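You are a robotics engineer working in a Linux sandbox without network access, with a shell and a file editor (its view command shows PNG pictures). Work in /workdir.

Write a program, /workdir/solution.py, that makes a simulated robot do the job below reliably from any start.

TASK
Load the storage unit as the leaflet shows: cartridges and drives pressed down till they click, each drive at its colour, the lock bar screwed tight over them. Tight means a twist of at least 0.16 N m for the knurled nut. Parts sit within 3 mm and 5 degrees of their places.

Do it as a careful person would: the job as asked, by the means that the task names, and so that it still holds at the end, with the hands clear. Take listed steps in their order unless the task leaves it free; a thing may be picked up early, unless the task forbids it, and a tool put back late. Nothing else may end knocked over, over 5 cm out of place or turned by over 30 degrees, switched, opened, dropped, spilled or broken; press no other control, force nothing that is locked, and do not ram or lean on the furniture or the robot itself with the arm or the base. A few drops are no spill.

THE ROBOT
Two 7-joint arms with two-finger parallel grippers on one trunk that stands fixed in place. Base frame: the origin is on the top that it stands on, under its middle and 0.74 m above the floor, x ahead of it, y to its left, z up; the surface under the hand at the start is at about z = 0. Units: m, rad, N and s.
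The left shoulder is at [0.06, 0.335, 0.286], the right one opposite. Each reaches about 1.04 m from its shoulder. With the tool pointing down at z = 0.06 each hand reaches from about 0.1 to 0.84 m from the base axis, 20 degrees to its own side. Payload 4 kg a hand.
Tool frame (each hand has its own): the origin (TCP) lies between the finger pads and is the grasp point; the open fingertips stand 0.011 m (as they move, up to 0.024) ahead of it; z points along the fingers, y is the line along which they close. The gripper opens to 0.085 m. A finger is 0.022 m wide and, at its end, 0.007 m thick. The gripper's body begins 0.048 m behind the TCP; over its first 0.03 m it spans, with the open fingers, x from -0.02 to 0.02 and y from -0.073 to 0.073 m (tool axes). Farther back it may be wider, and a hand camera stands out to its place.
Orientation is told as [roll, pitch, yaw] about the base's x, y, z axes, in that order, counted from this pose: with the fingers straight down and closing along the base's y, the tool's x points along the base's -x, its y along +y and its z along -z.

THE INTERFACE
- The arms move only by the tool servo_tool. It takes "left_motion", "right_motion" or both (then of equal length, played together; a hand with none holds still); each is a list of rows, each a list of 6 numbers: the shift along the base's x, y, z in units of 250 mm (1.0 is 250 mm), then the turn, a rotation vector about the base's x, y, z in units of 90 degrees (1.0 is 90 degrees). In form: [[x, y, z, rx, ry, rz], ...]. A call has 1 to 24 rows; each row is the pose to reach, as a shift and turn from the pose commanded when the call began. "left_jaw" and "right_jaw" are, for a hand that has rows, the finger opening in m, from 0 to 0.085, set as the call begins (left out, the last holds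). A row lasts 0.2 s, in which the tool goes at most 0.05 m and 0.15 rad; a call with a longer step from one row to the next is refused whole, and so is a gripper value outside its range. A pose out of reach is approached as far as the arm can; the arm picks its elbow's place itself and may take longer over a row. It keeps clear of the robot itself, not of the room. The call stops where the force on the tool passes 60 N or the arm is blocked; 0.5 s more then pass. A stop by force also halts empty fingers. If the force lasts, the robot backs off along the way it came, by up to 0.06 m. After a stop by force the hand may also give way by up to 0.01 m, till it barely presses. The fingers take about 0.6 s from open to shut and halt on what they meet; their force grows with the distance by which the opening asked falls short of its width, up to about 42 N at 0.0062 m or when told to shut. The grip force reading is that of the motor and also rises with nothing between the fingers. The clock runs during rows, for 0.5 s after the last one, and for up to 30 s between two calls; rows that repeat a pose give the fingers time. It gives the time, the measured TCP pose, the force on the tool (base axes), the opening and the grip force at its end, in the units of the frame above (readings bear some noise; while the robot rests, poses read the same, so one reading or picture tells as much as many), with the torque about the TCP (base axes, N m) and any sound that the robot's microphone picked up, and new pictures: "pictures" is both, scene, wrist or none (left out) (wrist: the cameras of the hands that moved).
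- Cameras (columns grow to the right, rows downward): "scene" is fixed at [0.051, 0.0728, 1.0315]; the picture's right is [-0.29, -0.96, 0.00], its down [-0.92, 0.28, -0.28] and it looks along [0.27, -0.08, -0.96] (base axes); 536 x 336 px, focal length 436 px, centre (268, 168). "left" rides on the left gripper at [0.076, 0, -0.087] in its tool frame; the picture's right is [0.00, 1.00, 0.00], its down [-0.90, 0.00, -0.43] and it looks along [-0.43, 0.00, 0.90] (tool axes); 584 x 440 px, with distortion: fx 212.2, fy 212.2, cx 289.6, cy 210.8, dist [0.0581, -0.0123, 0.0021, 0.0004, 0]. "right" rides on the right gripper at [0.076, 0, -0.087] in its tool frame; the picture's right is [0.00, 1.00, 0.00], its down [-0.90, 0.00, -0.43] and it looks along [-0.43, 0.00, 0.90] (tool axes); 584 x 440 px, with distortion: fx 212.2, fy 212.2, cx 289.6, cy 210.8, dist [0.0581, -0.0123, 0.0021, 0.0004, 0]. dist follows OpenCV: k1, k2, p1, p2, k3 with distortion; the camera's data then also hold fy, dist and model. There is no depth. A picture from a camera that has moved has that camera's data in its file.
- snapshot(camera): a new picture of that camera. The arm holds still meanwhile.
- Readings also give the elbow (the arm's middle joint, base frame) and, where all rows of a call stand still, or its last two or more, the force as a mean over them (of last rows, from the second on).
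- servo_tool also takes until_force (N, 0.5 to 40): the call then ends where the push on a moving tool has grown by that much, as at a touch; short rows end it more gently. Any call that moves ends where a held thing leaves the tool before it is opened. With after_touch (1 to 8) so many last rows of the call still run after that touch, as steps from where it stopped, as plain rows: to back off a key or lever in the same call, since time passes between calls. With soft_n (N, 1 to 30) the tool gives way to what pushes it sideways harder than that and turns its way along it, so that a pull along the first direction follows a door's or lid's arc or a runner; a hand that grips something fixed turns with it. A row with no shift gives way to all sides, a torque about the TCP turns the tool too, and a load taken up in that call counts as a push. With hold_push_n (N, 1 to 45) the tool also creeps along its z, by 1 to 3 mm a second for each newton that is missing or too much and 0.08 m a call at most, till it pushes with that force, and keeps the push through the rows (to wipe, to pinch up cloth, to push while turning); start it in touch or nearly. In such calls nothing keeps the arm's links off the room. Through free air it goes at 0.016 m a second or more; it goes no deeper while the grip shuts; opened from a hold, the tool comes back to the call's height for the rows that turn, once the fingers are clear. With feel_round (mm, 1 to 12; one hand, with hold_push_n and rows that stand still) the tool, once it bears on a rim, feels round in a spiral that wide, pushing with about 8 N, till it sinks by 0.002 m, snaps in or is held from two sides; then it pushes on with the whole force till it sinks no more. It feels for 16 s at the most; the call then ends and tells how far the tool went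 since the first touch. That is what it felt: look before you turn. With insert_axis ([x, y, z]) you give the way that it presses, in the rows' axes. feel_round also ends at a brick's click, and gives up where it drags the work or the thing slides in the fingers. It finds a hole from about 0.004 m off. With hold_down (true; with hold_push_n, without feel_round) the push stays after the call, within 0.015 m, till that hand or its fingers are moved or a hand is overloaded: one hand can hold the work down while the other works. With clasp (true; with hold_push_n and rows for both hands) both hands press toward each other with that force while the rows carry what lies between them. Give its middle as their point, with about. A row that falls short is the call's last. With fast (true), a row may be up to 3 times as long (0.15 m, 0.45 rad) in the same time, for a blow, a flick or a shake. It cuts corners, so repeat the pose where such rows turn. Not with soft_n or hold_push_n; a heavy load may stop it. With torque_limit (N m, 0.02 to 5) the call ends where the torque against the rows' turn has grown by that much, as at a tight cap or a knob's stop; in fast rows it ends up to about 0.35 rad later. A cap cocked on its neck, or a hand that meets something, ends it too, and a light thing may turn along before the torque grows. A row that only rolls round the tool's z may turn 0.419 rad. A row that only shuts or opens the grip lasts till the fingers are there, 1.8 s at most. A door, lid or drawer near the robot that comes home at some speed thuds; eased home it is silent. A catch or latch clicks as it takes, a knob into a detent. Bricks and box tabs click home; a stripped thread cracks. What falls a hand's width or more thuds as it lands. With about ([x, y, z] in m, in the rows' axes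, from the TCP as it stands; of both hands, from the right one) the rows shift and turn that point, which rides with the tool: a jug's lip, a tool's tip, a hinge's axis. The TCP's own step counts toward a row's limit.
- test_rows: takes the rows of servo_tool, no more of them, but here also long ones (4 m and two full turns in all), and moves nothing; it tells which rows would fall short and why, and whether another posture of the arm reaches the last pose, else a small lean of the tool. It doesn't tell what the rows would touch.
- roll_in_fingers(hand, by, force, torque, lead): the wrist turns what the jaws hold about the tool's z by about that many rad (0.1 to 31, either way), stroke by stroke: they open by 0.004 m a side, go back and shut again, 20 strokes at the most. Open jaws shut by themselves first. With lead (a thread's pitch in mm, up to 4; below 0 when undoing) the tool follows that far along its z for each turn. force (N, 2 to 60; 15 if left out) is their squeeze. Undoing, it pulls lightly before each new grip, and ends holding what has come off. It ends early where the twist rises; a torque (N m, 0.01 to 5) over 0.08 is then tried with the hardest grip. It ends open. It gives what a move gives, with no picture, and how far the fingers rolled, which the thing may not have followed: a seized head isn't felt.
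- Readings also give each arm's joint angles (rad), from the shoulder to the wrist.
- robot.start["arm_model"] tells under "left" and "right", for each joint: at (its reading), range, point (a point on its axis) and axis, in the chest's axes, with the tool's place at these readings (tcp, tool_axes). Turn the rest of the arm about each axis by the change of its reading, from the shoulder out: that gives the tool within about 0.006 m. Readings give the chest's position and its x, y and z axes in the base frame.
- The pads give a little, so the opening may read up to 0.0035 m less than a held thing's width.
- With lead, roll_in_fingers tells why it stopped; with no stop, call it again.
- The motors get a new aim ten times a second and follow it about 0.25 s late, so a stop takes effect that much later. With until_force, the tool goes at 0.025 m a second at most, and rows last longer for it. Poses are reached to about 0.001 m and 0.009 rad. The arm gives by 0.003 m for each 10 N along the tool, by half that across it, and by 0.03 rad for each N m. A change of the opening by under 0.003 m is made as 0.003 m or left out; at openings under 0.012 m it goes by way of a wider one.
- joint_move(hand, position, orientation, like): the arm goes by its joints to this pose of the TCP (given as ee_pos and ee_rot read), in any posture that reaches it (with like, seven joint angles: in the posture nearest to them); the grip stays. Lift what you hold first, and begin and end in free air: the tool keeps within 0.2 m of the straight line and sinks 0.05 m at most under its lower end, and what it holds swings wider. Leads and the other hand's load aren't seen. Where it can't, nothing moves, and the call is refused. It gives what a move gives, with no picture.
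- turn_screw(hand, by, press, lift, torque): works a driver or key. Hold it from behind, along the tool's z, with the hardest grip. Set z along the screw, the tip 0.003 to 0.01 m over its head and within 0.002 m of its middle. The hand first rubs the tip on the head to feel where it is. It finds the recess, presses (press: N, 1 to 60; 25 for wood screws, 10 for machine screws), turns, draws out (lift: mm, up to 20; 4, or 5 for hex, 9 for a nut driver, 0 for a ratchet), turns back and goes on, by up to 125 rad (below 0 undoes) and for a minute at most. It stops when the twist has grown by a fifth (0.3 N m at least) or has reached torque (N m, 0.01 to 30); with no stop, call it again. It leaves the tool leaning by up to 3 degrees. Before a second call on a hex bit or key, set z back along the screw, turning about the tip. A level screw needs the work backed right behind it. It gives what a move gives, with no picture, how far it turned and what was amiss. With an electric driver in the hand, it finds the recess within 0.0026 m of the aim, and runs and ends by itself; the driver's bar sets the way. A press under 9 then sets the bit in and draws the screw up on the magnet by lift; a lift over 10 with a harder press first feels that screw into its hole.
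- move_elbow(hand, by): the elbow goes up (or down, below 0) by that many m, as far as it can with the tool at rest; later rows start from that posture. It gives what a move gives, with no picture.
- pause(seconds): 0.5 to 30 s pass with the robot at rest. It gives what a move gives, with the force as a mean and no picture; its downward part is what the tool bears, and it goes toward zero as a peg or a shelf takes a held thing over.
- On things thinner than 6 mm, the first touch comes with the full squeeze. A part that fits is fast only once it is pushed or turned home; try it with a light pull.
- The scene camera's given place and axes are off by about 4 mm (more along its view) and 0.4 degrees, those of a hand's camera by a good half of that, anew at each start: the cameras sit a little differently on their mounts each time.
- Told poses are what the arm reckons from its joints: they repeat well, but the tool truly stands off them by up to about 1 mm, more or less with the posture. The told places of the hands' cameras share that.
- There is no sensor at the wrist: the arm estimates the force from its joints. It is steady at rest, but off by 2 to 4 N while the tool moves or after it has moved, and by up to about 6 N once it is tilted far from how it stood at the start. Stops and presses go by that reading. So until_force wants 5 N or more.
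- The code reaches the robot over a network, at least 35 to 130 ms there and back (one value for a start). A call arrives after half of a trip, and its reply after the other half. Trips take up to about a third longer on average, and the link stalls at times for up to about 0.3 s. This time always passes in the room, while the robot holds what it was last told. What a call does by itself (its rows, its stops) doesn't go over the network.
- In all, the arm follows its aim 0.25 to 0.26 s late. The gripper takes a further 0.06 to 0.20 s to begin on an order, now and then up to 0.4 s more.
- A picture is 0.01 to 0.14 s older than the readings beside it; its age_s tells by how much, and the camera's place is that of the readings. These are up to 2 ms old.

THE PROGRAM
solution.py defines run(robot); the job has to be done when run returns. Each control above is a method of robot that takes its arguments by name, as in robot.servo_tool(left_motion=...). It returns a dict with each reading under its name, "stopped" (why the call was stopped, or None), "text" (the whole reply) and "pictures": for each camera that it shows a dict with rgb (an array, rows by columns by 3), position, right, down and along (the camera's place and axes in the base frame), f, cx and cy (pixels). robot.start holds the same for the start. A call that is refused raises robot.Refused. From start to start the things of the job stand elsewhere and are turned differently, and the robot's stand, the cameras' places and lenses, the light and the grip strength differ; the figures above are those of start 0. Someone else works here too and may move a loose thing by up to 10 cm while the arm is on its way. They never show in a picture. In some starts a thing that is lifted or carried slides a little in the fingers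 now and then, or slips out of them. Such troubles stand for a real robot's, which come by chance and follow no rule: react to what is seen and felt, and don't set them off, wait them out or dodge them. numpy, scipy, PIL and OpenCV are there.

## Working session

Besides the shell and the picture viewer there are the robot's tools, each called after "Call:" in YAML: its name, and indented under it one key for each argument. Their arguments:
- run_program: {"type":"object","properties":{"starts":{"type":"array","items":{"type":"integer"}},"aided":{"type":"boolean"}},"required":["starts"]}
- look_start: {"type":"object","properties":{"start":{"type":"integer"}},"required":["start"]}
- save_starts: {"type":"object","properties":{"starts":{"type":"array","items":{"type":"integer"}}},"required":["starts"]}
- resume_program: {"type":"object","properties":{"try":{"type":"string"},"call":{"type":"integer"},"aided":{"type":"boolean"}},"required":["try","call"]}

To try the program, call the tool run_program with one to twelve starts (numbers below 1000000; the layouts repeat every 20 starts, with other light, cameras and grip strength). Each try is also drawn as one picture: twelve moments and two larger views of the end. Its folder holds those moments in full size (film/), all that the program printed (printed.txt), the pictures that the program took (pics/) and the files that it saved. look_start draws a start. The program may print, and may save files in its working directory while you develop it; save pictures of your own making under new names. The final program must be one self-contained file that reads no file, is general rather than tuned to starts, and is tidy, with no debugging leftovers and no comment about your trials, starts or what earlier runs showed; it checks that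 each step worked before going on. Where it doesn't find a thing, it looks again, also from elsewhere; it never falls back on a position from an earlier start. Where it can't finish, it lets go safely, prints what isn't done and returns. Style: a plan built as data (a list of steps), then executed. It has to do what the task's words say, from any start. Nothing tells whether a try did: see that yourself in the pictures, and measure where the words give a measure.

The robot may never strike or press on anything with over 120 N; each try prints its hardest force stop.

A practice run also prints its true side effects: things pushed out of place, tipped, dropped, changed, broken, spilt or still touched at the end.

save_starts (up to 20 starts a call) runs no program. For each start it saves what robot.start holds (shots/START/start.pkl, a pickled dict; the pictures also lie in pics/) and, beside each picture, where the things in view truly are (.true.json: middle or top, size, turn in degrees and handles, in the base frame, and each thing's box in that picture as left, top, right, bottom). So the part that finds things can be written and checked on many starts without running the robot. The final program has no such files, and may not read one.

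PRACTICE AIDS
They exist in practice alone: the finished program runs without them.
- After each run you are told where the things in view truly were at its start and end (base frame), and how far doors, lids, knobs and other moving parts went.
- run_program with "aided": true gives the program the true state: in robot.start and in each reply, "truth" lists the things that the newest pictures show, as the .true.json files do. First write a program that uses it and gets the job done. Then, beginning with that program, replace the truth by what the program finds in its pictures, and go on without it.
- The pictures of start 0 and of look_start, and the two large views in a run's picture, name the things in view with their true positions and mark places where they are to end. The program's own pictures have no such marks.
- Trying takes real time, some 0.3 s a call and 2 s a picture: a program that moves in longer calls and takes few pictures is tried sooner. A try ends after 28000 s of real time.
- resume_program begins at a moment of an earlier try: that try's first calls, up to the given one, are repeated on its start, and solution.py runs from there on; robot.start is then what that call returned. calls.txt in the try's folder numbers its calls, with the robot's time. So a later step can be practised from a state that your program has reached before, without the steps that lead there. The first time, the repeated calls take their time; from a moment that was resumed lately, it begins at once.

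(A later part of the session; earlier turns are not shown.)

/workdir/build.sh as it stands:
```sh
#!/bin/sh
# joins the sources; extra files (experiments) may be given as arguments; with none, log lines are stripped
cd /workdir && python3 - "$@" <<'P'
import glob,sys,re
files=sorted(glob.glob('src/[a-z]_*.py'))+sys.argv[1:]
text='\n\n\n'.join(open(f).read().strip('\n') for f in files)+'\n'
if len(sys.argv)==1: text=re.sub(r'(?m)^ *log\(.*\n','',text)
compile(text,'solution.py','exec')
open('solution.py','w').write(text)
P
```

```bash
cd /workdir && cat dev/mkresume.py dev/hooks.py dev/stress.py dev/mouth.py; cat src/e_grips.py src/d_arm.py
```

```text
"""mkresume RUN PIC PART -> dev/res.py (state for a resumed dev run); prints the call to resume at"""
import sys,pickle,glob,base64,zlib,numpy as np
run,n,part=sys.argv[1],int(sys.argv[2]),sys.argv[3]; start=int(run.split('start')[1])
S=pickle.load(open(f'/workdir/shots/{start}/start.pkl','rb')); mounts={}
for k in range(1,n+1):
    d=pickle.load(open(f'/workdir/runs/{run}/v{k:03d}.pkl','rb')); mounts[d['side']]=d['camera']['mount']
pics={s:{**S['pictures'][s],'rgb':np.zeros_like(S['pictures'][s]['rgb'])} for s in ('left','right')}
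state=dict(start={**{k:S[k] for k in ('arm_model','chest position','chest axes')},'pictures':pics},mounts=mounts,**{k:d[k] for k in ('fixed','case','loose','fitted')})
open('/workdir/dev/res.py','w').write(f"PART={part!r}\nBLOB={base64.b64encode(zlib.compress(pickle.dumps(state)))!r}\n"+'''
def run(robot):
    import base64, zlib
    warnings.filterwarnings("ignore", "Gimbal lock")
    state = pickle.loads(zlib.decompress(base64.b64decode(BLOB)))
    class Proxy:
        start = {**robot.start, **state['start']}
        def __getattr__(self, k): return getattr(robot, k)
    b = Bench(Proxy()); hands = Hands(b)
    b.fixed, b.case, b.loose, b.fitted = (state[k] for k in ('fixed', 'case', 'loose', 'fitted'))
    for arm in b.arms:
        arm.camera.mount = state['mounts'][arm.side]
        arm.joints.room = [(SHAPES[name], b.fixed[name]) for name in ("walls", "leaflet", "table")]
    step = [s for s in make_plan(DRIVES) if s.part == PART][0]
    b.lose(PART, apply(b.case, step.place[:3, 3]))
    if PART in NUTS:
        for nook in apply(b.case, [(x * MM, y * MM, CASE_TOP) for x in (-28, 28) for y in POSTS]):
            arm = b.nearest_arms(nook)[0]
            b.look_from(arm, [facing(nook, arm.sign * 175 * (nook[0] > b.case[0, 3]), 0.19)])
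        b.look_in_nooks(PART)
    global ATTEMPTS
    ATTEMPTS = 3
    _print(hands.carry_out(step)); hands.withdraw()
''')
calls=[l.split() for l in open(f'/workdir/runs/{run}/calls.txt')]
print('t',d['t'],'call',min(calls,key=lambda c:abs(float(c[1])-d['t'])))
import pickle, time, os
_S = {'t': 0, 'n': 0, 'bench': None, 'calls': 0, 'c0': time.process_time()}
def _fmt(v):
    if isinstance(v, (float, np.floating)): return f'{v:.3f}' if abs(v) < 1 else f'{v:.1f}'
    if isinstance(v, (np.ndarray, list, tuple)): return '[' + ' '.join(_fmt(x) for x in v) + ']'
    return str(v)
_F = open('log.txt', 'w')
def log(*a):
    _F.write(f"{_S['t']:.0f}s c{_S['calls']} p{_S['n']} " + ' '.join(_fmt(x) for x in a) + '\n'); _F.flush()
_print = print
def print(*a):
    log('PRINT', *a); _print(f"{_S['t']:.0f}s", *a)
_note = Arm.note
def note(self, reply):
    _S['t'] = reply['t']; _S['calls'] += 1
    st = reply.get('stopped'); _S['truth'] = reply.get('truth')
    if st and 'as much as was asked' not in str(st) and 'rose to the torque' not in str(st): log('STOP', st, reply[self.side + '_ee_pos'], reply[self.side + '_elbow'], reply[self.side + '_wrist_force'])
    for k in reply:
        if 'reach' in k: log('SHORT', k, reply[k])
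    if reply.get('heard') and reply['heard'] != 'snap': log('HEARD', reply['heard'])
    return _note(self, reply)
Arm.note = note
_init = Bench.__init__
def init(self, robot):
    _init(self, robot); _S['bench'] = self
Bench.__init__ = init
_hinit = Hands.__init__
def hinit(self, bench):
    _hinit(self, bench); _S['hands'] = self
Hands.__init__ = hinit
_look = Arm.look
def look(self, *a, **k):
    v = _look(self, *a, **k); b = _S['bench']; h = _S['hands']; _S['n'] += 1
    pickle.dump(dict(side=self.side, rgb=v.rgb.astype(np.uint8), tool=v.tool, gap=v.opening, camera={k: x for k, x in vars(self.camera).items() if k != 'rays'},
                     fixed=b.fixed, case=b.case, loose=b.loose, fitted=b.fitted, part=h.part, grip=h.grip and tuple(h.grip), t=_S['t'], truth=_S['truth']), open(f"v{_S['n']:03d}.pkl", 'wb'))
    return v
Arm.look = look
_cf = Arm.can_follow
def can_follow(self, poses):
    r = self.robot.test_rows(**self.rows(poses)); ok = self.side + " hand would fall short" not in r
    if not ok: log('TEST', r['text'])
    return ok
Arm.can_follow = can_follow
_run = run
def run(robot):
    try: _run(robot)
    finally: log('cpu', time.process_time() - _S['c0'])
# dev only: lets parts fall on purpose to exercise the recovery
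_RNG = None; _DROPS = {}; _ABORTS = set(); P_ABORT = 0.3
class Skip(Exception): pass
def _true(name):
    t = _S['truth']; t = t['things'] if isinstance(t, dict) else t
    return [(x['centre'], x['tilt']) for x in t or [] if name.split()[0] in x['name']]
_bring = Hands.bring_over
def bring_over(self, goal):
    name = self.part
    poses = route(SHAPES[name], self.grip, self.arm.tool, goal @ self.grip.tool, self.bench.things())
    direct = np.linalg.norm((goal - self.bench.case)[:2, 3]) < 0.1
    if poses is not None and direct and name not in _ABORTS and name not in _DROPS and _RNG.random() < P_ABORT:
        _ABORTS.add(name); _bring(self, goal); self.measure_hold(self.arm.look()); log('ABORT', name)
        raise Trouble('forced abort')
    if poses is None or not direct or _DROPS.get(name, 0) >= 1 or _RNG.random() > P_DROP or _S['t'] > T_LAST:
        return _bring(self, goal)
    _DROPS[name] = _DROPS.get(name, 0) + 1
    path = path_through([self.arm.tool, poses[1], poses[2]], 0.02, 0.07)
    k = int(_RNG.integers(2, len(path) + 1))
    for i in range(0, k, 20): self.arm.servo(path[i:min(k, i + 20)])
    if self.holding():
        self.arm.servo((path[k:k + 3] or [self.arm.tool]), jaw=self.grip.width + 0.004)
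        self.arm.servo([self.arm.tool] * 3); self.arm.jaw(max(0, self.grip.width - 0.012))
    log('DROP', name, k, len(path), self.arm.tool[:3, 3])
    self.check_hold()
    log('STILL HELD')
    return _bring(self, goal)
Hands.bring_over = bring_over
_locate = Bench.locate
def locate(self, name):
    try: return _locate(self, name)
    except Trouble as trouble:
        if "can't be found" in str(trouble): raise Skip
        raise
Bench.locate = locate
SCREWED = SCREWED._replace(fasten=lambda hands, step: None)
P_DROP, T_LAST, T_END = 0.7, 2800, 3400
def run(robot):
    global _RNG
    _RNG = np.random.default_rng(int(robot.start['pictures']['scene']['rgb'].astype(int).sum()))
    warnings.filterwarnings("ignore", "Gimbal lock")
    hands = Hands(Bench(robot)); out = []
    for step in make_plan(survey(hands.bench)):
        if _S['t'] > T_END: break
        try: ok = hands.carry_out(step)
        except Skip: ok = False
        out.append(f"{step.part}{'*' * _DROPS.get(step.part, 0)}{'^' * (step.part in _ABORTS)}:{'ok' if ok else 'FAIL'}")
        log('RESULT', out[-1], _true(step.part))
        if not ok:
            hands.let_go()
            if step.part == 'bar' or np.abs((hands.bench.lost.get(step.part, np.zeros(3)) - hands.bench.case[:3, 3])[1]) < 0.13: break
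    _print(' '.join(out))
def print(*a): log('PRINT', *a)
# dev only: lets parts fall from just over their places to exercise the recovery (after dev/stress.py)
P_DROP, P_ABORT = -1, -1
_aim = Hands.aim
def aim(self, step, place):
    _aim(self, step, place)
    name = self.part
    if name not in _DROPS and _S['t'] < T_LAST and _RNG.random() < 0.85:
        _DROPS[name] = 1
        plug = step.joint is PLUGGED
        off = np.r_[_RNG.normal(size=2) * ((2, 0.8) if plug else (1, 1)) * MM, 4 * MM * plug, _RNG.normal(size=3) * np.radians((1, 4, 1)) * plug]
        self.arm.settle(twisted(self.arm.tool, off, self.held[:3, 3]))
        self.arm.servo([self.arm.tool] * 3, jaw=self.grip.width + 0.005)
        self.arm.go(shifted(self.arm.tool, 0.05 * EZ), 0.02)
        self.arm.jaw(max(0, self.grip.width - 0.012))
        log('DROP', name, off[:3] * 1e3, np.degrees(off[3:]))
        self.check_hold()
        log('STILL HELD')
        _aim(self, step, place)
Hands.aim = aim
_stock = Hands.take_stock
def take_stock(self, step):
    _stock(self, step)
    log('STOCK', step.part, 'fitted' if step.part in self.bench.fitted else 'not', _true(step.part))
Hands.take_stock = take_stock
# ---------------------------------------------------------------- grips

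Grip = namedtuple("Grip", "tool width opening merit kind")    # the tool's pose is in the part's frame
PAD = np.array([(x, 0, -z) for x in range(-10, 11, 2) for z in range(1, 38, 2)]) * MM
FIRM_AREA = 400 * MM * MM
LEAST_ROOM = 1.5 * MM
MOST_LEAN = 62              # of the tool, degrees


def drawn_back(tool):
    """The tool moved up off a part, along the faces of its pads."""
    closing = tool[:3, 1]
    return shifted(tool, 0.03 * unit(EZ - closing[2] * closing))


def way_down(tool):
    """The poses through which the hand comes down to a part."""
    return [raised(drawn_back(tool)), drawn_back(tool), tool]


def with_room(grips, T, things):
    """The grips that fit between the things when their part is at T; more room adds to their merit."""
    fitting = []
    for (opening, width), group in itertools.groupby(sorted(grips, key=lambda g: (g.opening, g.width)),
                                                     key=lambda g: (g.opening, g.width)):
        group = list(group)
        rooms = clearance(gripper_points(opening, width), T @ np.array([g.tool for g in group]), things, 6 * MM)
        fitting += [g._replace(merit=g.merit + 0.3 * min(room / (3 * MM), 1) + 0.1 * room / (6 * MM))
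                    for g, room in zip(group, rooms) if room > LEAST_ROOM]
    return sorted(fitting, key=lambda g: -g.merit)


def grips_on(shape, T, straight):
    """Grips from above on a part at T. Straight ones lie along the part's own middle line."""
    grips = []
    for index, (frame, size, bonus) in enumerate(shape.pinches):
        width, (half_side, _, half_height) = size[1], size / 2
        if abs((T @ frame)[2, 1]) > 0.75 or (straight and frame[2, 2] < 0.9):
            continue
        for pitch in [0] if straight else range(-165, 181, 15):
            axes = turn(EY, pitch) @ DOWN
            tilt = 180 - lean(T @ frame @ pose(axes=axes))
            if tilt > MOST_LEAN or (T @ frame)[2, :3] @ axes[:, 0] < -0.3 and not straight:
                continue
            sides = [0] if straight else np.linspace(-half_side, half_side, 5 + 2 * int(half_side / (12 * MM)))
            step = 1 * MM if straight else min(4 * MM, half_height / 3)
            heights = np.arange(-half_height - 2 * MM, half_height + 6 * MM, step)
            for side, height in itertools.product(sides, heights):
                pad = apply(pose((side, 0, height), axes), PAD)
                touching = pad[(np.abs(pad) <= size / 2).all(1)]
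                area = len(touching) * 4 * MM * MM
                if area < 0.3 * min(FIRM_AREA, size[0] * size[2]):
                    continue
                # The pads must reach past a round thing's widest line, or they squeeze it out.
                if shape.round and min(touching[:, 0].max(), -touching[:, 0].min()) < 0.7 * MM:
                    continue
                lever = T[:3, :3] @ (apply(frame, touching.mean(0)) - shape.middle)
                merit = bonus + np.sqrt(min(area / FIRM_AREA, 1)) - np.linalg.norm(lever * (6, 6, 2)) - tilt / 400
                tool = frame @ pose((side, 0, height), axes) @ pose(-fingertip(width) * EZ)
                for spare in (14 * MM, 8 * MM, 4.5 * MM) if shape.round else (14 * MM, 8 * MM):
                    grips.append(Grip(tool, width, min(width + spare, FULL_OPENING), merit, (index, pitch)))
    return with_room(grips, np.eye(4), [(shape, np.eye(4))])
# ---------------------------------------------------------------- arms

TRAVEL = 0.30               # a height at which an empty hand is clear of everything on the table
JOINT_MARGINS = np.array([0.5, 0.2, 0.5, 0.04, 0.4, 0.08, 0.2])
LINK_RADIUS = 0.05


def raised(T, height=TRAVEL):
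    return shifted(T, max(0, height - T[2, 3]) * EZ)


class Joints:
    """An arm's kinematics, to tell beforehand from which posture it can follow a path."""

    def __init__(self, start, side):
        model = start["arm_model"][side]
        self.chest = pose(start["chest position"], np.transpose(start["chest axes"]))
        self.at, self.points, self.axes = (np.array(model[key]) for key in ("at", "point", "axis"))
        self.low, self.high = np.transpose(model["range"])
        self.home = pose(model["tcp"], Rotation.from_matrix(np.transpose(model["tool_axes"])).as_matrix())
        self.room = []          # the things that the links are to keep clear of
        self.shoulder = apply(self.chest, self.points[1])
        self.wrist = apply(inverse(self.home), self.points[5])
        bends = (self.high[3] - JOINT_MARGINS[3], self.low[3] + 0.3)
        self.span = [np.linalg.norm(self.forward(np.eye(7)[3] * bend)[2][5] - self.shoulder) for bend in bends]

    def spans(self, tool):
        """Tells whether the wrist is neither too near to the shoulder nor too far from it."""
        return self.span[0] < np.linalg.norm(apply(tool, self.wrist) - self.shoulder) < self.span[1]

    def forward(self, q):
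        """The tool's pose, its Jacobian and the joints' places."""
        R, p = self.chest[:3, :3], self.chest[:3, 3]
        points, axes = np.zeros((2, 7, 3))
        for i in range(7):
            points[i], axes[i] = R @ self.points[i] + p, R @ self.axes[i]
            R = R @ rotation(self.axes[i] * (q[i] - self.at[i]))
            p = points[i] - R @ self.points[i]
        tool = pose(p, R) @ self.home
        return tool, np.hstack([np.cross(axes, tool[:3, 3] - points), axes]).T, points

    def solve(self, target, q, rounds):
        """Joint angles near q that reach a pose, and the joints' places; None if there are none."""
        for _ in range(rounds):
            tool, J, points = self.forward(q)
            error = np.r_[target[:3, 3] - tool[:3, 3], rotation_between(tool, target)]
            if np.abs(error).max() < 0.004:
                return q, points
            step = J.T @ np.linalg.solve(J @ J.T + 1e-4 * np.eye(6), error)
            q = q + step / max(1, np.abs(step).max() / 0.4)
        return None, None

    def follow(self, path, q):
        """Along a path, as far as it is reached: the joints' spare range and the links' distance from the room."""
        spares, links = [], []
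        for T in path:
            q, points = self.solve(T, q, 6)
            if q is None:
                break
            spares.append((np.minimum(q - self.low, self.high - q) - JOINT_MARGINS).min())
            links += map(pose, points[3:])
        rooms = clearance(np.zeros((1, 3)), links, self.room, 0.3).reshape(-1, 4).min(1, initial=1) - LINK_RADIUS
        return np.array(spares), rooms

    def posture(self, poses):
        """The joint angles for the first pose from which the others are reached best, or None."""
        path, inward = poses[:1] + path_through(poses, 0.05, 0.2), self.axes[0, 2]
        x, y, _ = poses[0][:3, 3] - self.shoulder
        bearing, yaw = inward * np.arctan2(y, x), inward * np.radians(heading(poses[0] @ pose(axes=DOWN)))
        best, most = None, 0
        for swivel in (0, 0.6, -0.6, 1.2, -1.2):
            seed = np.array([bearing + 0.6 * swivel, 0.4, 0.8 * swivel, 1.7, 0, 1.1, np.pi - bearing + yaw])
            q, _ = self.solve(poses[0], seed, 40)
            if q is not None:
                q = (q + np.pi) % (2 * np.pi) - np.pi
                spares, rooms = self.follow(path, q)
                if len(spares) == len(path) and rooms.min() > 0.03 and spares.min() > most:
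                    best, most = q, spares.min()
                if most > 0.15:
                    break
        return best


class Arm:
    """One arm with its gripper and camera."""

    def __init__(self, robot, side):
        self.robot, self.side, self.sign = robot, side, 1 if side == "left" else -1
        self.joints = Joints(robot.start, side)
        self.rest = tool_down((0.38, self.sign * 0.40, 0.36), self.sign * 60)
        self.sounds = ""
        self.note(robot.start)
        self.camera = Camera(robot.start["pictures"][side], self.tool)

    def note(self, reply):
        axes = Rotation.from_euler("xyz", reply[self.side + "_ee_rot"]).as_matrix()
        self.tool = pose(reply[self.side + "_ee_pos"], axes @ DOWN)
        self.angles = np.array(reply[self.side + "_joint angles"])
        self.gap = min(reply[self.side + "_finger_gap"], FULL_OPENING)
        self.sounds += str(reply.get("heard", ""))
        return reply

    def call(self, control, **arguments):
        try:
            return self.note(control(**arguments))
        except self.robot.Refused as refusal:
            raise Trouble(f"the robot refused: {refusal}") from refusal

    def rows(self, poses):
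        steps = [np.r_[(T - self.tool)[:3, 3] / 0.25, rotation_between(self.tool, T) / (np.pi / 2)] for T in poses]
        return {self.side + "_motion": np.array(steps).tolist()}

    def servo(self, poses, jaw=None, **options):
        if jaw is not None:
            options[self.side + "_jaw"] = float(np.clip(jaw, 0, FULL_OPENING))
        return self.call(self.robot.servo_tool, **self.rows(poses), **options)

    def mind_elbow(self, target):
        """Raises the elbow if it would swing into a wall on the way to a pose."""
        for _ in range(3):
            rooms = self.joints.follow([self.tool] + path_through([self.tool, target], 0.03, 0.07), self.angles)[1]
            if len(rooms) == 0 or rooms.min() > min(0, rooms[0] - 5 * MM):
                return
            log('elbow', rooms.min(), self.joints.forward(self.angles)[2][3])
            self.call(self.robot.move_elbow, hand=self.side, by=0.08)
        raise Trouble(f"the {self.side} elbow has no room")

    def move(self, target, step, **options):
        """Goes straight to a pose. Tells whether something stopped the hand on the way."""
        self.mind_elbow(target)
        path = path_through([self.tool, target], step, 3.2 * step)
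        return any(self.servo(path[i:i + 20], **options)["stopped"] for i in range(0, len(path), 20))

    def go(self, target, step=0.04, jaw=None):
        for _ in range(2):
            if self.move(target, step, jaw=jaw):
                break
            distance, degrees = apart(self.tool, target)
            if distance < 5 * MM and degrees < 4:
                return
        raise Trouble(f"the {self.side} hand was stopped on its way")

    def settle(self, target, jaw=None):
        """Goes to a nearby pose as exactly as the arm can."""
        for _ in range(3):
            self.go(target, 0.02, jaw)
            distance, degrees = apart(self.tool, target)
            if distance < 0.4 * MM and degrees < 0.3:
                return

    def touch(self, target, force):
        """Goes slowly till the push has grown by `force`. Tells whether it has."""
        return self.move(target, 5 * MM, until_force=force)

    def jaw(self, opening):
        self.servo([self.tool], opening)

    def look(self, jaw=None):
        reply = self.servo([self.tool], jaw, pictures="wrist")
        return View(self.camera, reply["pictures"][self.side]["rgb"], self.tool, self.gap)

    def rise(self):
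        """Lifts the hand to the travel height. If it sticks, the wrist's joints are turned off their ends."""
        for margin in (0, 0, 0.5, 0.9):
            if self.tool[2, 3] > TRAVEL - 5 * MM:
                return
            wrist = np.clip(self.angles, self.joints.low + margin, self.joints.high - margin)[4:]
            eased = np.r_[self.angles[:4], wrist]
            change = rotation_between(self.joints.forward(self.angles)[0], self.joints.forward(eased)[0])
            self.move(raised(twisted(self.tool, np.r_[0, 0, 0, change], self.tool[:3, 3])), 0.04)
        if self.tool[2, 3] < TRAVEL - 0.04:
            raise Trouble(f"the {self.side} hand can't rise")

    def can_follow(self, poses):
        return self.side + " hand would fall short" not in self.robot.test_rows(**self.rows(poses))

    def swing_to(self, poses, posture):
        """Goes by the joints to the first pose. Tells whether the robot agrees that it can follow the others."""
        self.rise()
        orientation = Rotation.from_matrix(poses[0][:3, :3] @ DOWN).as_euler("xyz")
        try:
            reply = self.note(self.robot.joint_move(hand=self.side, position=poses[0][:3, 3].tolist(),
                                                    orientation=orientation.tolist(), like=posture.tolist()))
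            return not reply["stopped"] and self.can_follow(poses)
        except self.robot.Refused:
            log('refused')
            return False

    def park(self):
        if apart(self.tool, self.rest)[0] > 0.02 and not self.swing_to([self.rest], self.joints.posture([self.rest])):
            self.go(self.rest)
```

```bash
cd /workdir && python3 dev/mkresume.py 034_start407 141 'nut 2' && ./build.sh dev/hooks.py dev/res.py; grep -n "p14[0-2] " runs/034_start407/log.txt | head
```

```text
t 1527.4 call ['921', '1527.4', 's', 'servo_tool']
391:1527s c811 p141 case [0.058 -0.283 -0.391] 0.015 0.064 0.850
392:1527s c811 p141 in place nut 2 [-0.022 -0.026 9.0] 0.006 0.289 -0.560
393:1527s c811 p141 STOCK nut 2 not [[[0.355 0.030 0.154] 0] [[0.321 -0.087 0.093] 180]]
```

Call:
resume_program:
  try: "034_start407"
  call: 921
  aided: true

```text
start 407: the program ran to its end; ended at 2241 s after 263 calls; force stops 0; side effects: none; picture: runs/036_start407/film.png
truly, at the start (base frame, m): lock bar middle [0.28, -0.25, 0.02], turned -90.0 degrees; green drive caddy middle [0.355, 0.186, 0.064], turned -90.0 degrees; red drive caddy middle [0.355, 0.29, 0.064], turned -90.0 degrees; blue drive caddy middle [0.355, 0.134, 0.064], turned -90.0 degrees; yellow drive caddy middle [0.355, 0.238, 0.064], turned -90.0 degrees; fan cartridge middle [0.453, -0.14, 0.019], turned 71.0 degrees; power cartridge middle [0.39, -0.3, 0.058], turned -90.0 degrees; knurled nut middle [0.226, 0.013, 0.013], turned -54.0 degrees; knurled nut middle [0.15, -0.055, 0.007], turned 36.0 degrees; storage case middle [0.355, -0.03, 0.078], turned -90.0 degrees; storage unit leaflet middle [0.63, -0.03, 0.133], turned -90.0 degrees; beige job board middle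 [0.355, -0.03, 0.008], turned -90.0 degrees
truly, at the end (base frame, m): lock bar middle [0.355, -0.03, 0.138], turned -90.0 degrees; green drive caddy middle [0.355, 0.006, 0.074], turned -90.0 degrees; red drive caddy middle [0.355, -0.018, 0.074], turned -90.0 degrees; blue drive caddy middle [0.355, -0.042, 0.074], turned -90.0 degrees; yellow drive caddy middle [0.355, -0.066, 0.074], turned -90.0 degrees; fan cartridge middle [0.355, 0.062, 0.068], turned -90.0 degrees; power cartridge middle [0.355, -0.122, 0.068], turned -90.0 degrees; knurled nut middle [0.355, 0.03, 0.154], turned -52.0 degrees; knurled nut middle [0.355, -0.09, 0.15], turned -73.0 degrees
1757s nut 2: it slipped out of the fingers
1852s nut 2: it slipped out of the fingers
True
```

```bash
cd /workdir; cut -c1-200 runs/036_start407/log.txt | head -120; ls runs | tail -5
```

```text
1604s c26 p5 guess resting_guesses [0.321 -0.087 0.093] 180.0 True 0.734 1.1 -0.002
1604s c26 p5 guess resting_guesses [0.321 -0.087 0.093] 180.0 True 0.732 1.0 -0.002
1604s c26 p5 guess resting_guesses [0.319 -0.088 0.098] 78.4 False 0.560 0.869 -0.001
1604s c26 p5 guess resting_guesses [0.320 -0.085 0.098] 90.0 True 0.489 0.619 -0.010
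1604s c26 p5 guess resting_guesses [0.316 -0.092 0.098] 90.0 True 0.379 0.297 -0.000
1604s c26 p5 guess resting_guesses [0.295 -0.112 0.091] 68.5 False 0.476 0.204 -0.009
1604s c26 p5 guess leaning_guesses [0.326 -0.087 0.093] 180.0 True 0.357 0.223 -0.001
1604s c26 p5 guess leaning_guesses [0.321 -0.087 0.093] 180.0 True 0.721 1.1 -0.002
1604s c26 p5 guess leaning_guesses [0.317 -0.086 0.093] 5.2 False 0.566 0.746 -0.008
1604s c26 p5 guess leaning_guesses [0.321 -0.087 0.093] 180.0 True 0.734 1.1 -0.002
1604s c26 p5 guess leaning_guesses [0.293 -0.119 0.062] 76.6 False 0.694 0.182 -0.085
1604s c26 p5 guess leaning_guesses [0.321 -0.087 0.093] 180.0 True 0.717 1.0 -0.001
1604s c26 p5 search nut 2 [[0.321 -0.087 0.093] 180.0]
1623s c28 p5 move nut 2 right shove [[0.307 -0.083 0.100] 180.0] None 0 0.085 [-31.5 -6.8 7.3] lift 0.093
1626s c31 p7 case [-0.098 0.080 0.031] 0.437 0.067 0.826
1626s c31 p7 refresh nut 2 2 [0.037 -0.608 -0.031] 180.0 0.843 0.818 True
1632s c36 p7 reach False [0.211 0.018 -0.299]
1634s c37 p7 shoved [-16.9 4.5 0.000] [-16.4 3.4 0.401]
1662s c51 p10 guess resting_guesses [0.308 -0.084 0.093] 180.0 True 0.766 0.917 0.200
1662s c51 p10 guess resting_guesses [0.413 -0.089 0.018] 90.0 True 0.457 0.259 0.448
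1662s c51 p10 guess resting_guesses [0.308 -0.084 0.093] 180.0 True 0.763 0.893 0.193
1662s c51 p10 guess resting_guesses [0.413 -0.100 0.018] 90.0 True 0.514 0.156 0.454
1662s c51 p10 guess leaning_guesses [0.308 -0.084 0.093] 180.0 True 0.765 0.907 0.190
1662s c51 p10 guess leaning_guesses [0.066 -0.001 0.010] 33.2 False 0.400 -0.116 -0.083
1662s c51 p10 guess leaning_guesses [0.308 -0.084 0.093] 180.0 True 0.762 0.917 0.192
1662s c51 p10 guess leaning_guesses [0.065 -0.002 0.013] 117.0 False 0.400 0.430 -0.045
1662s c51 p10 guess leaning_guesses [0.308 -0.084 0.093] 180.0 True 0.766 0.916 0.194
1662s c51 p10 guess leaning_guesses [0.518 0.051 0.034] 74.8 False 0.477 0.153 -0.385
1662s c51 p10 search nut 2 [[0.308 -0.084 0.093] 180.0]
1662s c51 p10 refresh nut 2 3 [-0.007 -0.014 0.000] 180.0 0.757 0.890 True
1681s c53 p10 refused
1681s c53 p10 refused
1695s c54 p10 move nut 2 left set down [[0.231 -0.016 0.018] 90.0] [0 -120] 1.1 0.038 [-16.8 0.000 -10.0] lift 0.175
1698s c57 p12 case [-0.207 0.326 -0.761] -0.324 0.380 0.867
1698s c57 p12 refresh nut 2 2 [-0.006 0.626 0.061] 180.0 0.739 0.887 True
1705s c62 p12 reach False [-0.010 -0.456 -0.097]
1706s c63 p12 gap 24.0 23.6
1716s c68 p13 hold nut 2 [0.612 0.014 0.159] [-0.000 -0.612 -0.000] 0.855
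1721s c71 p13 set down [-0.490 -0.684 0.382]
1736s c76 p13 move nut 2 right set down [[0.235 -0.007 0.009] 25.0] [23 -60] 1.1 0.038 [-22.0 5.9 17.3] lift 0.105
1740s c79 p15 refresh nut 2 2 [3.5 -3.9 -0.001] 90.0 0.864 0.812 True
1745s c82 p15 reach False [0.395 -0.269 -0.098]
1746s c83 p15 gap 23.2 23.6
1756s c88 p16 hold nut 2 [3.2 0.034 -3.9] [-0.000 0.651 0.001] 0.983
1757s c89 p16 STOP stopped in row 1 (right hand): the held thing left the tool; the commanded pose is now the measured one [0.234 0.002 0.105] [0.105 -0.016 0.562] [0.600 -0.900 -1.3]
1757s c89 p16 PRINT nut 2: it slipped out of the fingers
1782s c101 p19 case [0.302 -0.589 0.276] -0.049 0.082 0.831
1782s c101 p19 in place nut 2 [0.066 -0.206 -0.675] 0.004 0.273 -0.486
1816s c114 p22 guess resting_guesses [0.222 -0.023 0.013] 180.0 True 0.659 1.6 0.685
1816s c114 p22 guess resting_guesses [0.222 -0.022 0.018] 90.0 True 0.918 1.3 0.776
1816s c114 p22 search nut 2 [[0.222 -0.022 0.018] 90.0]
1816s c114 p22 refresh nut 2 3 [0.013 0.007 0.000] 90.0 0.906 0.894 True
1835s c117 p22 move nut 2 right set down [[0.356 -0.413 0.009] 25.0] [12 75] 1.5 0.038 [0.000 19.2 19.9] lift 0.087
1839s c120 p24 refresh nut 2 2 [-0.075 -0.983 -0.131] 90.0 0.862 0.893 True
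1846s c125 p24 reach False [-0.207 0.386 0.455]
1847s c126 p24 gap 22.0 23.6
1852s c129 p24 STOP stopped in row 15 (right hand): the held thing left the tool; the commanded pose is now the measured one [0.287 -0.234 0.077] [0.244 -0.560 0.587] [0.300 -0.200 -1.2]
1852s c129 p24 PRINT nut 2: it slipped out of the fingers
1879s c141 p27 case [-0.025 -0.056 0.030] -0.018 0.059 0.839
1879s c141 p27 in place nut 2 [0.003 -0.030 8.9] 0.004 0.289 -0.536
1909s c153 p30 guess resting_guesses [0.293 -0.130 0.013] 180.0 True 0.554 0.848 0.697
1909s c153 p30 guess resting_guesses [0.293 -0.130 0.018] 90.0 True 0.863 0.595 0.654
1909s c153 p30 search nut 2 [[0.293 -0.130 0.018] 90.0]
1909s c153 p30 refresh nut 2 2 [0.009 0.009 -0.005] 90.0 0.851 0.926 True
1925s c155 p30 move nut 2 right set down [[0.356 -0.413 0.009] 25.0] [10 75] 1.5 0.038 [5.0 18.5 19.9] lift 0.147
1928s c158 p32 refresh nut 2 2 [0.205 0.258 0.005] 90.0 0.826 0.899 True
1937s c163 p32 reach False [0.185 0.062 -0.466]
1938s c164 p32 gap 22.4 23.6
1947s c168 p33 hold nut 2 [0.746 0.003 -0.721] [-0.000 -0.822 -0.001] 0.912
1951s c171 p33 set down [0.268 -1.3 0.753]
1960s c175 p33 move nut 2 right fit  [10 0] 1.5 0.038 [0.000 0.000 31.0] lift 0.209
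1964s c178 p35 refresh nut 2 2 [0.306 -4.0 -2.7] 0.000 0.981 0.963 True
1970s c180 p35 move nut 2 right fit  [12 0] 1.7 0.038 [0.000 0.000 27.0] lift 0.205
1974s c183 p37 refresh nut 2 2 [-0.006 0.028 -0.000] 0.000 0.959 0.974 True
1978s c186 p37 reach False [-0.201 0.200 -0.794]
1979s c187 p37 gap 23.6 23.6
1986s c191 p38 hold nut 2 [0.589 0.005 -2.3] [-0.001 0.825 0.000] 0.871
1986s c191 p38 case [-0.180 0.091 0.224] 0.206 0.087 0.851
1986s c191 p38 aim 22.6 1.1
1991s c196 p39 hold nut 2 [-0.533 0.019 0.465] [-0.000 -1.1 0.000] 0.855
1991s c196 p39 case [0.134 0.068 0.131] 0.336 0.128 0.812
1991s c196 p39 aim 0.978 1.1
1996s c201 p39 lowered [-0.463 -59.5 147.6] 
2009s c202 p39 STOP stopped in row 3 (right hand): it sank and bears again, or is held from two sides; the commanded pose is now the measured one [0.355 -0.090 0.172] [0.207 -0.289 0.678] [-1.4 0.500 
2010s c203 p39 felt [-0.176 -59.7 146.7] [0.000 -0.100 -0.900] 
2018s c209 p40 case [0.126 -0.093 0.259] 0.595 0.070 0.859
2086s c214 p40 roll 15.0 None [-0.052 -0.080 -1.1] [1.2 0.401 0.738 1.9 -0.328 0.939 -1.2] [-0.080 0.150 -0.070] 
2149s c216 p40 roll 15.0 None [0.048 -0.080 -1.5] [1.6 0.784 1.5 2.0 -0.831 1.3 -3.1] [0.100 -0.050 -0.110] 
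2211s c219 p40 roll 8.6 the twist at the wrist rose to the torque asked for [-0.052 -0.080 -0.589] [1.3 0.435 0.885 1.9 -0.422 0.967 -1.8] [0.060 -0.040 -0.020] 
2224s c223 p40 roll 0.035 the twist at the wrist rose to the torque asked for [-0.152 0.020 0.111] [1.3 0.433 0.904 1.9 -0.429 0.965 -1.9] [-0.180 0.010 -0.050] 
034_start404
034_start405
034_start406
034_start407
036_start407
```

View /workdir/runs/036_start407/film.png

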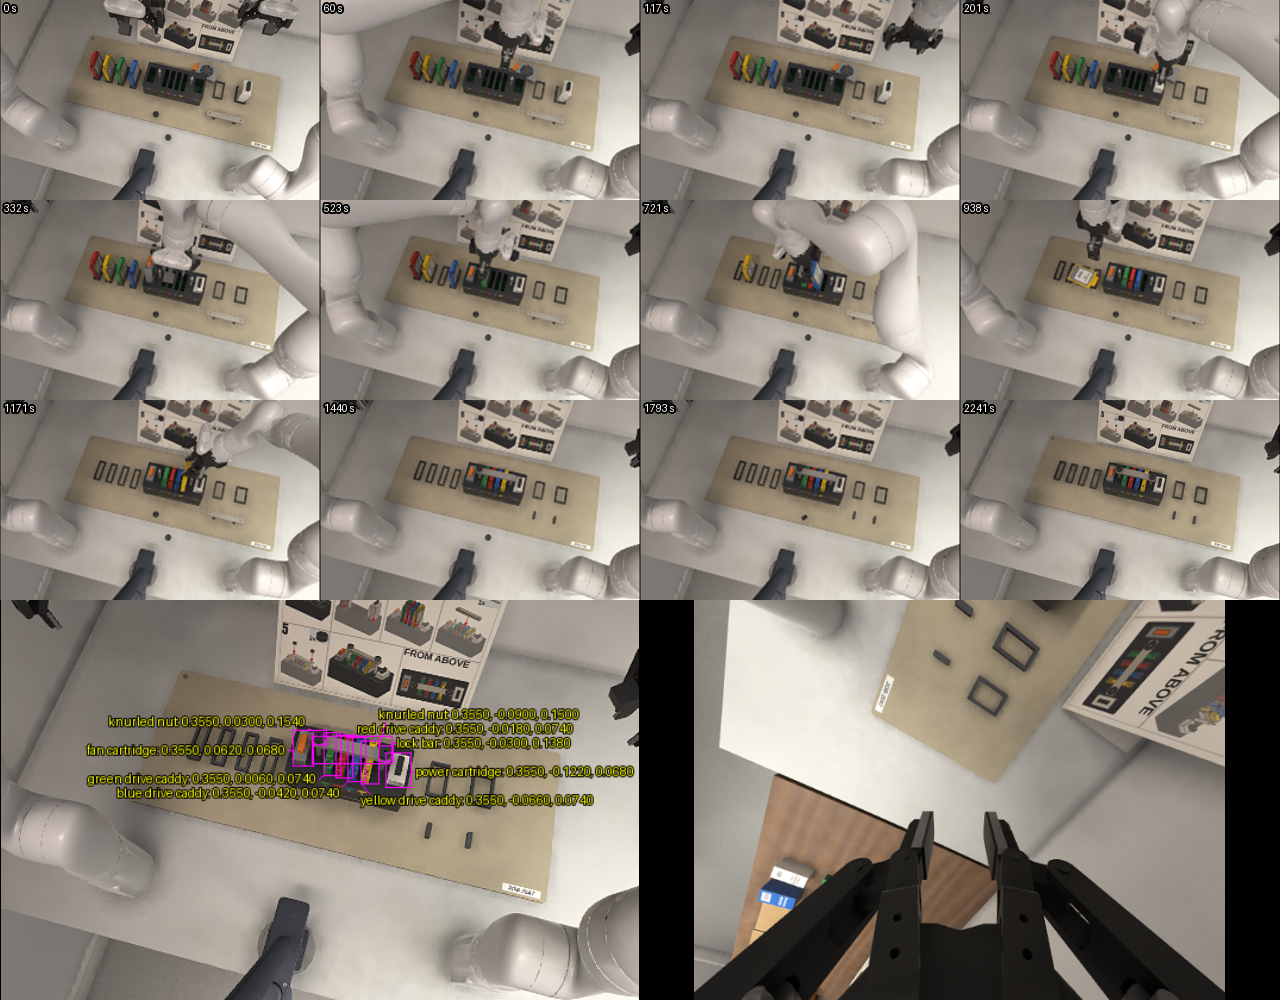

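```bash
cd /workdir && cat dev/bench_plan.py dev/layouts.py dev/load.py | head -90; cat tmp/unused.py; awk 'length>120 && !/^ *log\(/ {print FILENAME": "FNR}' src/*.py
```

```text
exec(open('/workdir/dev/plan.py').read())
import re
D=pickle.load(open('/workdir/tmp/fallen.pkl','rb')); k,m=map(int,sys.argv[2].split('/'))
keys=[key for key in sorted(D) if re.search(sys.argv[1],f"{key[0][9:]}:{key[1]} {D[key]['name']}")]
for key in keys[k::m]:
    d=D[key]; v=rv(key[0],d['sets'][0][-1]); b=full(v,int(key[0][9:])); name=d['name']; b.fitted.pop(name,None); b.loose[name]=d['T']
    print(f"{key[0][9:]}:{key[1]} s{d['sup']:.2f}",chain(b,name),flush=True)
exec(open('/workdir/dev/plan.py').read())
def layout(seed):
    g=np.random.default_rng(seed); b=fresh(seed)
    board=pose((g.choice([.305,.355]),g.choice([-.13,-.08,-.03,.02]),0))
    b.case=board; b.fixed.update(board=board,nests=board,walls=board,leaflet=board@LEAFLET_ON_BOARD); furnish(b)
    for n,y in zip(('blue','green','yellow','red'),(164,216,268,320)): b.loose[n]=board@pose((0,y*MM,BOARD_TOP))
    b.loose['bar']=board@pose((-75*MM,-220*MM,15*MM))
    for n,x,y in (('power',(-.03,.125),(-.35,-.2)),('fan',(-.01,.125),(-.22,-.06)),('nut 1',(-.25,-.06),(-.15,.34)),('nut 2',(-.25,-.06),(-.15,.34))):
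        s=SHAPES[n]
        for _ in range(2000):
            R=turn(EZ,g.uniform(0,360))@(np.eye(3) if s.round or g.random()<.2 else turn(EX,90))
            T=pose((g.uniform(*x),g.uniform(*y),0)-R@s.middle,R); T=board@T
            on=abs(apply(inverse(board)@T,s.middle)[0])<.16
            T=shifted(T,(BOARD_TOP*on-lowest(s,T))*EZ)
            if clearance(s.hull(),shifted(T,.5*MM*EZ),b.things(n,'table',*['board']*int(on)))[0]>3*MM and apply(T,s.middle)[0]>.1: break
        b.loose[n]=T
    return b
if __name__=='__main__':
  for seed in range(int(sys.argv[1]),int(sys.argv[2])):
    b=layout(seed); counts=[]
    for step in make_plan(DRIVES):
        if step.part in DRIVES or step.part=='bar': b.loose.pop(step.part); b.fitted[step.part]=step.place; continue
        line=chain(b,step.part); counts.append(line.count('|'))
        if 'NONE' in line or 'LOOP' in line or 'shove' in line or counts[-1]>2: print(seed,b.case[:2,3],line,flush=True)
    print('#',seed,counts,flush=True)
import pickle,glob,time,sys,os
for f in sorted(glob.glob('/workdir/src/[a-z]_*.py')): exec(compile(open(f).read(),f,'exec'))
np.set_printoptions(precision=3,suppress=True,linewidth=200)
def load(path):
    P=pickle.load(open(path,'rb')); cams={}; V={}
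    for p in P:
        tool=pose(*p['tool'])
        if p['side'] not in cams: cams[p['side']]=Camera(p,tool)
        v=View(cams[p['side']],p['rgb'],tool,min(p['gap'],0.085)); v.truth=p.get('truth'); V[p['side'][0]+p['name']]=v
    return V
def truth(V):
    T={}
    for v in V.values():
        t=v.truth['things'] if isinstance(v.truth,dict) else v.truth
        for n in t: T[(n['name'],tuple(np.round(np.array(n['centre'])/0.02)) if 'nut' in n['name'] else 0)]=n
    return list(T.values())
def overlay(view,items,things=[],sc=2,gamma=0.8):
    im=cv2.resize((255*(np.clip(view.rgb[...,::-1],0,255)/255.)**gamma).astype(np.uint8),None,fx=sc,fy=sc,interpolation=cv2.INTER_CUBIC)
    for shape,T in items:
        pts,_=view.edge_points(shape,T,[t for t in things if t[0] is not shape])
        for a in view.project(pts): cv2.circle(im,tuple(((a+0.5)*sc-0.5).round().astype(int).tolist()),1,(255,0,255),-1)
    return im[::-1,::-1]
def calibrated(s):
    V=load(f'runs/008_start{s}/P.pkl'); cal=pickle.load(open('tmp/cal.pkl','rb'))
    for h in 'rl': V[h+'A'].camera.mount=cal[s,h][0]
    case=cal[s,'r'][1]; board=pose(case[:3,3])
    things=[(SHAPES['table'],np.eye(4)),(SHAPES['trunk'],np.eye(4)),(SHAPES['board'],board),(SHAPES['nests'],board),(SHAPES['walls'],board),(SHAPES['leaflet'],board@LEAFLET_ON_BOARD),(SHAPES['case'],case)]
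    return V,case,things
STARTS=(20,21,22,23,25,26,28,32,33,34,35,36)
def wire(view,things,sc=2,gamma=0.7,col=(255,0,255),im=None):
    if im is None: im=cv2.resize((255*(np.clip(view.rgb[...,::-1],0,255)/255.)**gamma).astype(np.uint8),None,fx=sc,fy=sc,interpolation=cv2.INTER_CUBIC)
    for shape,T in things:
        for low,high in shape.boxes:
            c=np.array(list(itertools.product(*zip(low,high))))
            for i,j in itertools.combinations(range(8),2):
                if (c[i]!=c[j]).sum()==1:
                    p=apply(T,np.linspace(c[i],c[j],20)); loc=apply(inverse(view.eye),p); p=p[(loc[:,2]>0.01)&(np.abs(loc[:,:2]).max(1)<1.7*loc[:,2])]
                    if len(p)>1: cv2.polylines(im,[((view.project(p)+0.5)*sc-0.5).round().astype(np.int32)],False,col,1)
    return im
def topdown(view,z=0.0,x=(-0.1,1.0),y=(-1.0,1.0),res=0.0025):
    X,Y=np.meshgrid(np.arange(x[1],x[0],-res),np.arange(y[1],y[0],-res),indexing='ij')
    P=np.stack([X,Y,X*0+z],-1); loc=apply(inverse(view.eye),P); px=view.camera.project(loc)
    ok=(loc[...,2]>0.01)&(np.abs(loc[...,:2]).max(-1)<1.6*loc[...,2])&(px>0).all(-1)&(px<view.camera.size).all(-1)
    return (np.clip(view.sample(px),0,255)[...,::-1]*ok[...,None]).astype(np.uint8)
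import ast,sys,collections,re
src=open('/workdir/solution.py').read(); tree=ast.parse(src)
loads=collections.Counter()
for n in ast.walk(tree):
    if isinstance(n,ast.Name) and isinstance(n.ctx,ast.Load): loads[n.id]+=1
    if isinstance(n,ast.Attribute) and isinstance(n.ctx,ast.Load): loads[n.attr]+=1
for n in ast.walk(tree):
    if isinstance(n,(ast.FunctionDef,ast.ClassDef)) and not loads[n.name] and not n.name.startswith('__'): print('unused def',n.name,n.lineno)
    if isinstance(n,ast.Attribute) and isinstance(n.ctx,ast.Store) and not loads[n.attr]: print('unused attr',n.attr,n.lineno)
    if isinstance(n,(ast.Import,ast.ImportFrom)):
        for a in n.names:
            if not loads[a.asname or a.name]: print('unused import',a.name)
for n in tree.body:
    if isinstance(n,ast.Assign):
        for t in ast.walk(n):
            if isinstance(t,ast.Name) and isinstance(t.ctx,ast.Store) and not loads[t.id]: print('unused global',t.id,t.lineno)
for f in ast.walk(tree):
    if isinstance(f,ast.FunctionDef):
        l={n.id for n in ast.walk(f) if isinstance(n,ast.Name) and isinstance(n.ctx,ast.Load)}
        for n in ast.walk(f):
            if isinstance(n,ast.Name) and isinstance(n.ctx,ast.Store) and n.id not in l and n.id!='_': print('unused local',f.name,n.id,n.lineno)
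            if isinstance(n,ast.ExceptHandler) and n.name and n.name not in l: print('unused exc',f.name,n.name,n.lineno)
            if isinstance(n,ast.arg) and n.arg not in l and n.arg!='self': print('unused arg',f.name,n.arg,n.lineno)
lines=src.split('\n')
print(len(lines),'lines; >120:',sum(len(l)>120 for l in lines),' >130:',sum(len(l)>130 for l in lines))
for i,l in enumerate(lines,1):
    if len(l)>120: print(i,len(l),l.strip()[:70])
```

```bash
cd /workdir && grep -n "p5[0-9] \|p4[89] " runs/034_start405/log.txt | grep -v guess | cut -c1-190 | head -40
```

```text
138:549s c257 p48 hold green [0.216 0.033 -0.005] [-0.047 0.126 0.029] 0.970
139:549s c257 p48 case [0.078 -0.122 0.191] 0.062 0.272 0.948
140:549s c257 p48 aim 1.2 0.306
141:559s c267 p48 DROP green [1.3 0.034 4.0] [-0.333 2.2 -1.3]
142:559s c267 p48 PRINT green: it slipped out of the fingers
143:586s c280 p51 case [-1.3 -1.1 0.259] 0.321 -0.271 0.887
161:586s c280 p51 in place green [27.1 -0.630 56.3] 45.2 0.881 0.848
162:586s c280 p51 STOCK green not [[[0.290 -0.044 0.114] 45]]
163:625s c292 p54 refresh blue 3 [0.465 -1.4 -0.000] 0.000 0.834 0.932 True
164:625s c292 p54 refresh nut 1 3 [-2.2 0.229 0.000] 0.000 0.964 0.970 True
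179:625s c292 p54 search green [[0.289 -0.045 0.114] 45.2]
180:625s c292 p54 refresh blue 3 [0.050 -0.025 -0.000] 0.000 0.832 0.935 True
181:625s c292 p54 refresh nut 1 3 [0.147 -0.048 0.000] 0.000 0.980 0.970 True
182:625s c292 p54 refresh green 2 [-0.164 -0.322 -0.548] 45.3 0.933 0.941 False
183:642s c294 p54 move green right fit  [1 0] 2.0 0.082 [0.000 0.000 90.7] lift 0.246
184:645s c297 p56 refresh blue 2 [-6.1 0.387 9.0] 0.000 0.531 0.507 True
185:645s c297 p56 refresh nut 1 2 [2.8 4.3 -0.000] 0.000 0.859 0.987 True
186:645s c297 p56 refresh green 2 [0.000 0.000 0.000] 45.3 0.000 0.525 False
199:645s c297 p56 search green None
200:678s c309 p59 refresh blue 3 [5.9 -0.736 -9.0] 0.000 0.824 0.948 True
201:678s c309 p59 refresh nut 1 3 [-2.8 -4.9 0.000] 0.000 0.957 0.975 True
217:678s c309 p59 search green [[0.290 -0.046 0.114] 45.1]
218:678s c309 p59 refresh blue 3 [-0.004 0.002 0.000] 0.000 0.827 0.948 True
219:678s c309 p59 refresh nut 1 3 [-0.002 -0.008 -0.000] 0.000 0.957 0.975 True
220:678s c309 p59 refresh green 2 [-0.073 -0.104 -0.102] 45.0 0.938 0.918 False
221:700s c311 p59 move green right fit  [0 0] 2.0 0.082 [0.000 0.000 90.7] lift 0.247
```

```bash
cd /workdir && (OMP_NUM_THREADS=1 nohup sh -c "python3 dev/bench_plan.py . 0/1 > tmp/bp9.txt 2>&1; python3 dev/layouts.py 0 45 > tmp/lay9.txt 2>&1" >/dev/null 2>&1 &) ; python3 dev/mkresume.py 034_start405 51 'green' && ./build.sh dev/hooks.py dev/res.py
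```

```text
t 585.7 call ['320', '585.7', 's', 'servo_tool']
```

Call:
resume_program:
  try: "034_start405"
  call: 320
  aided: true

```text
start 405: the program ran to its end; ended at 862 s after 144 calls; force stops 0; side effects: none; picture: runs/037_start405/film.png
truly, at the start (base frame, m): lock bar middle [0.23, -0.3, 0.02], turned -90.0 degrees; green drive caddy middle [0.305, 0.136, 0.064], turned -90.0 degrees; red drive caddy middle [0.305, 0.24, 0.064], turned -90.0 degrees; blue drive caddy middle [0.305, 0.084, 0.064], turned -90.0 degrees; yellow drive caddy middle [0.305, 0.188, 0.064], turned -90.0 degrees; fan cartridge middle [0.398, -0.183, 0.019], turned -78.0 degrees; power cartridge middle [0.411, -0.326, 0.022], turned 78.0 degrees; knurled nut middle [0.135, 0.093, 0.009], turned 116.0 degrees; knurled nut middle [0.182, -0.142, 0.013], turned 178.0 degrees; storage unit leaflet middle [0.58, -0.08, 0.133], turned -90.0 degrees; storage case middle [0.305, -0.08, 0.078], turned -90.0 degrees; beige job board middle [0.305, -0.08, 0.008], turned -90.0 degrees
truly, at the end (base frame, m): lock bar middle [0.23, -0.3, 0.02], turned -90.0 degrees; green drive caddy middle [0.305, -0.044, 0.074], turned -90.0 degrees; red drive caddy middle [0.305, 0.24, 0.064], turned -90.0 degrees; blue drive caddy middle [0.305, 0.084, 0.064], turned -90.0 degrees; yellow drive caddy middle [0.305, 0.188, 0.064], turned -90.0 degrees; fan cartridge middle [0.305, 0.012, 0.068], turned 90.0 degrees; power cartridge middle [0.305, -0.172, 0.068], turned -90.0 degrees; knurled nut middle [0.135, 0.093, 0.009], turned 116.0 degrees; knurled nut middle [0.182, -0.142, 0.013], turned 178.0 degrees
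752s green: it doesn't go in
True
```

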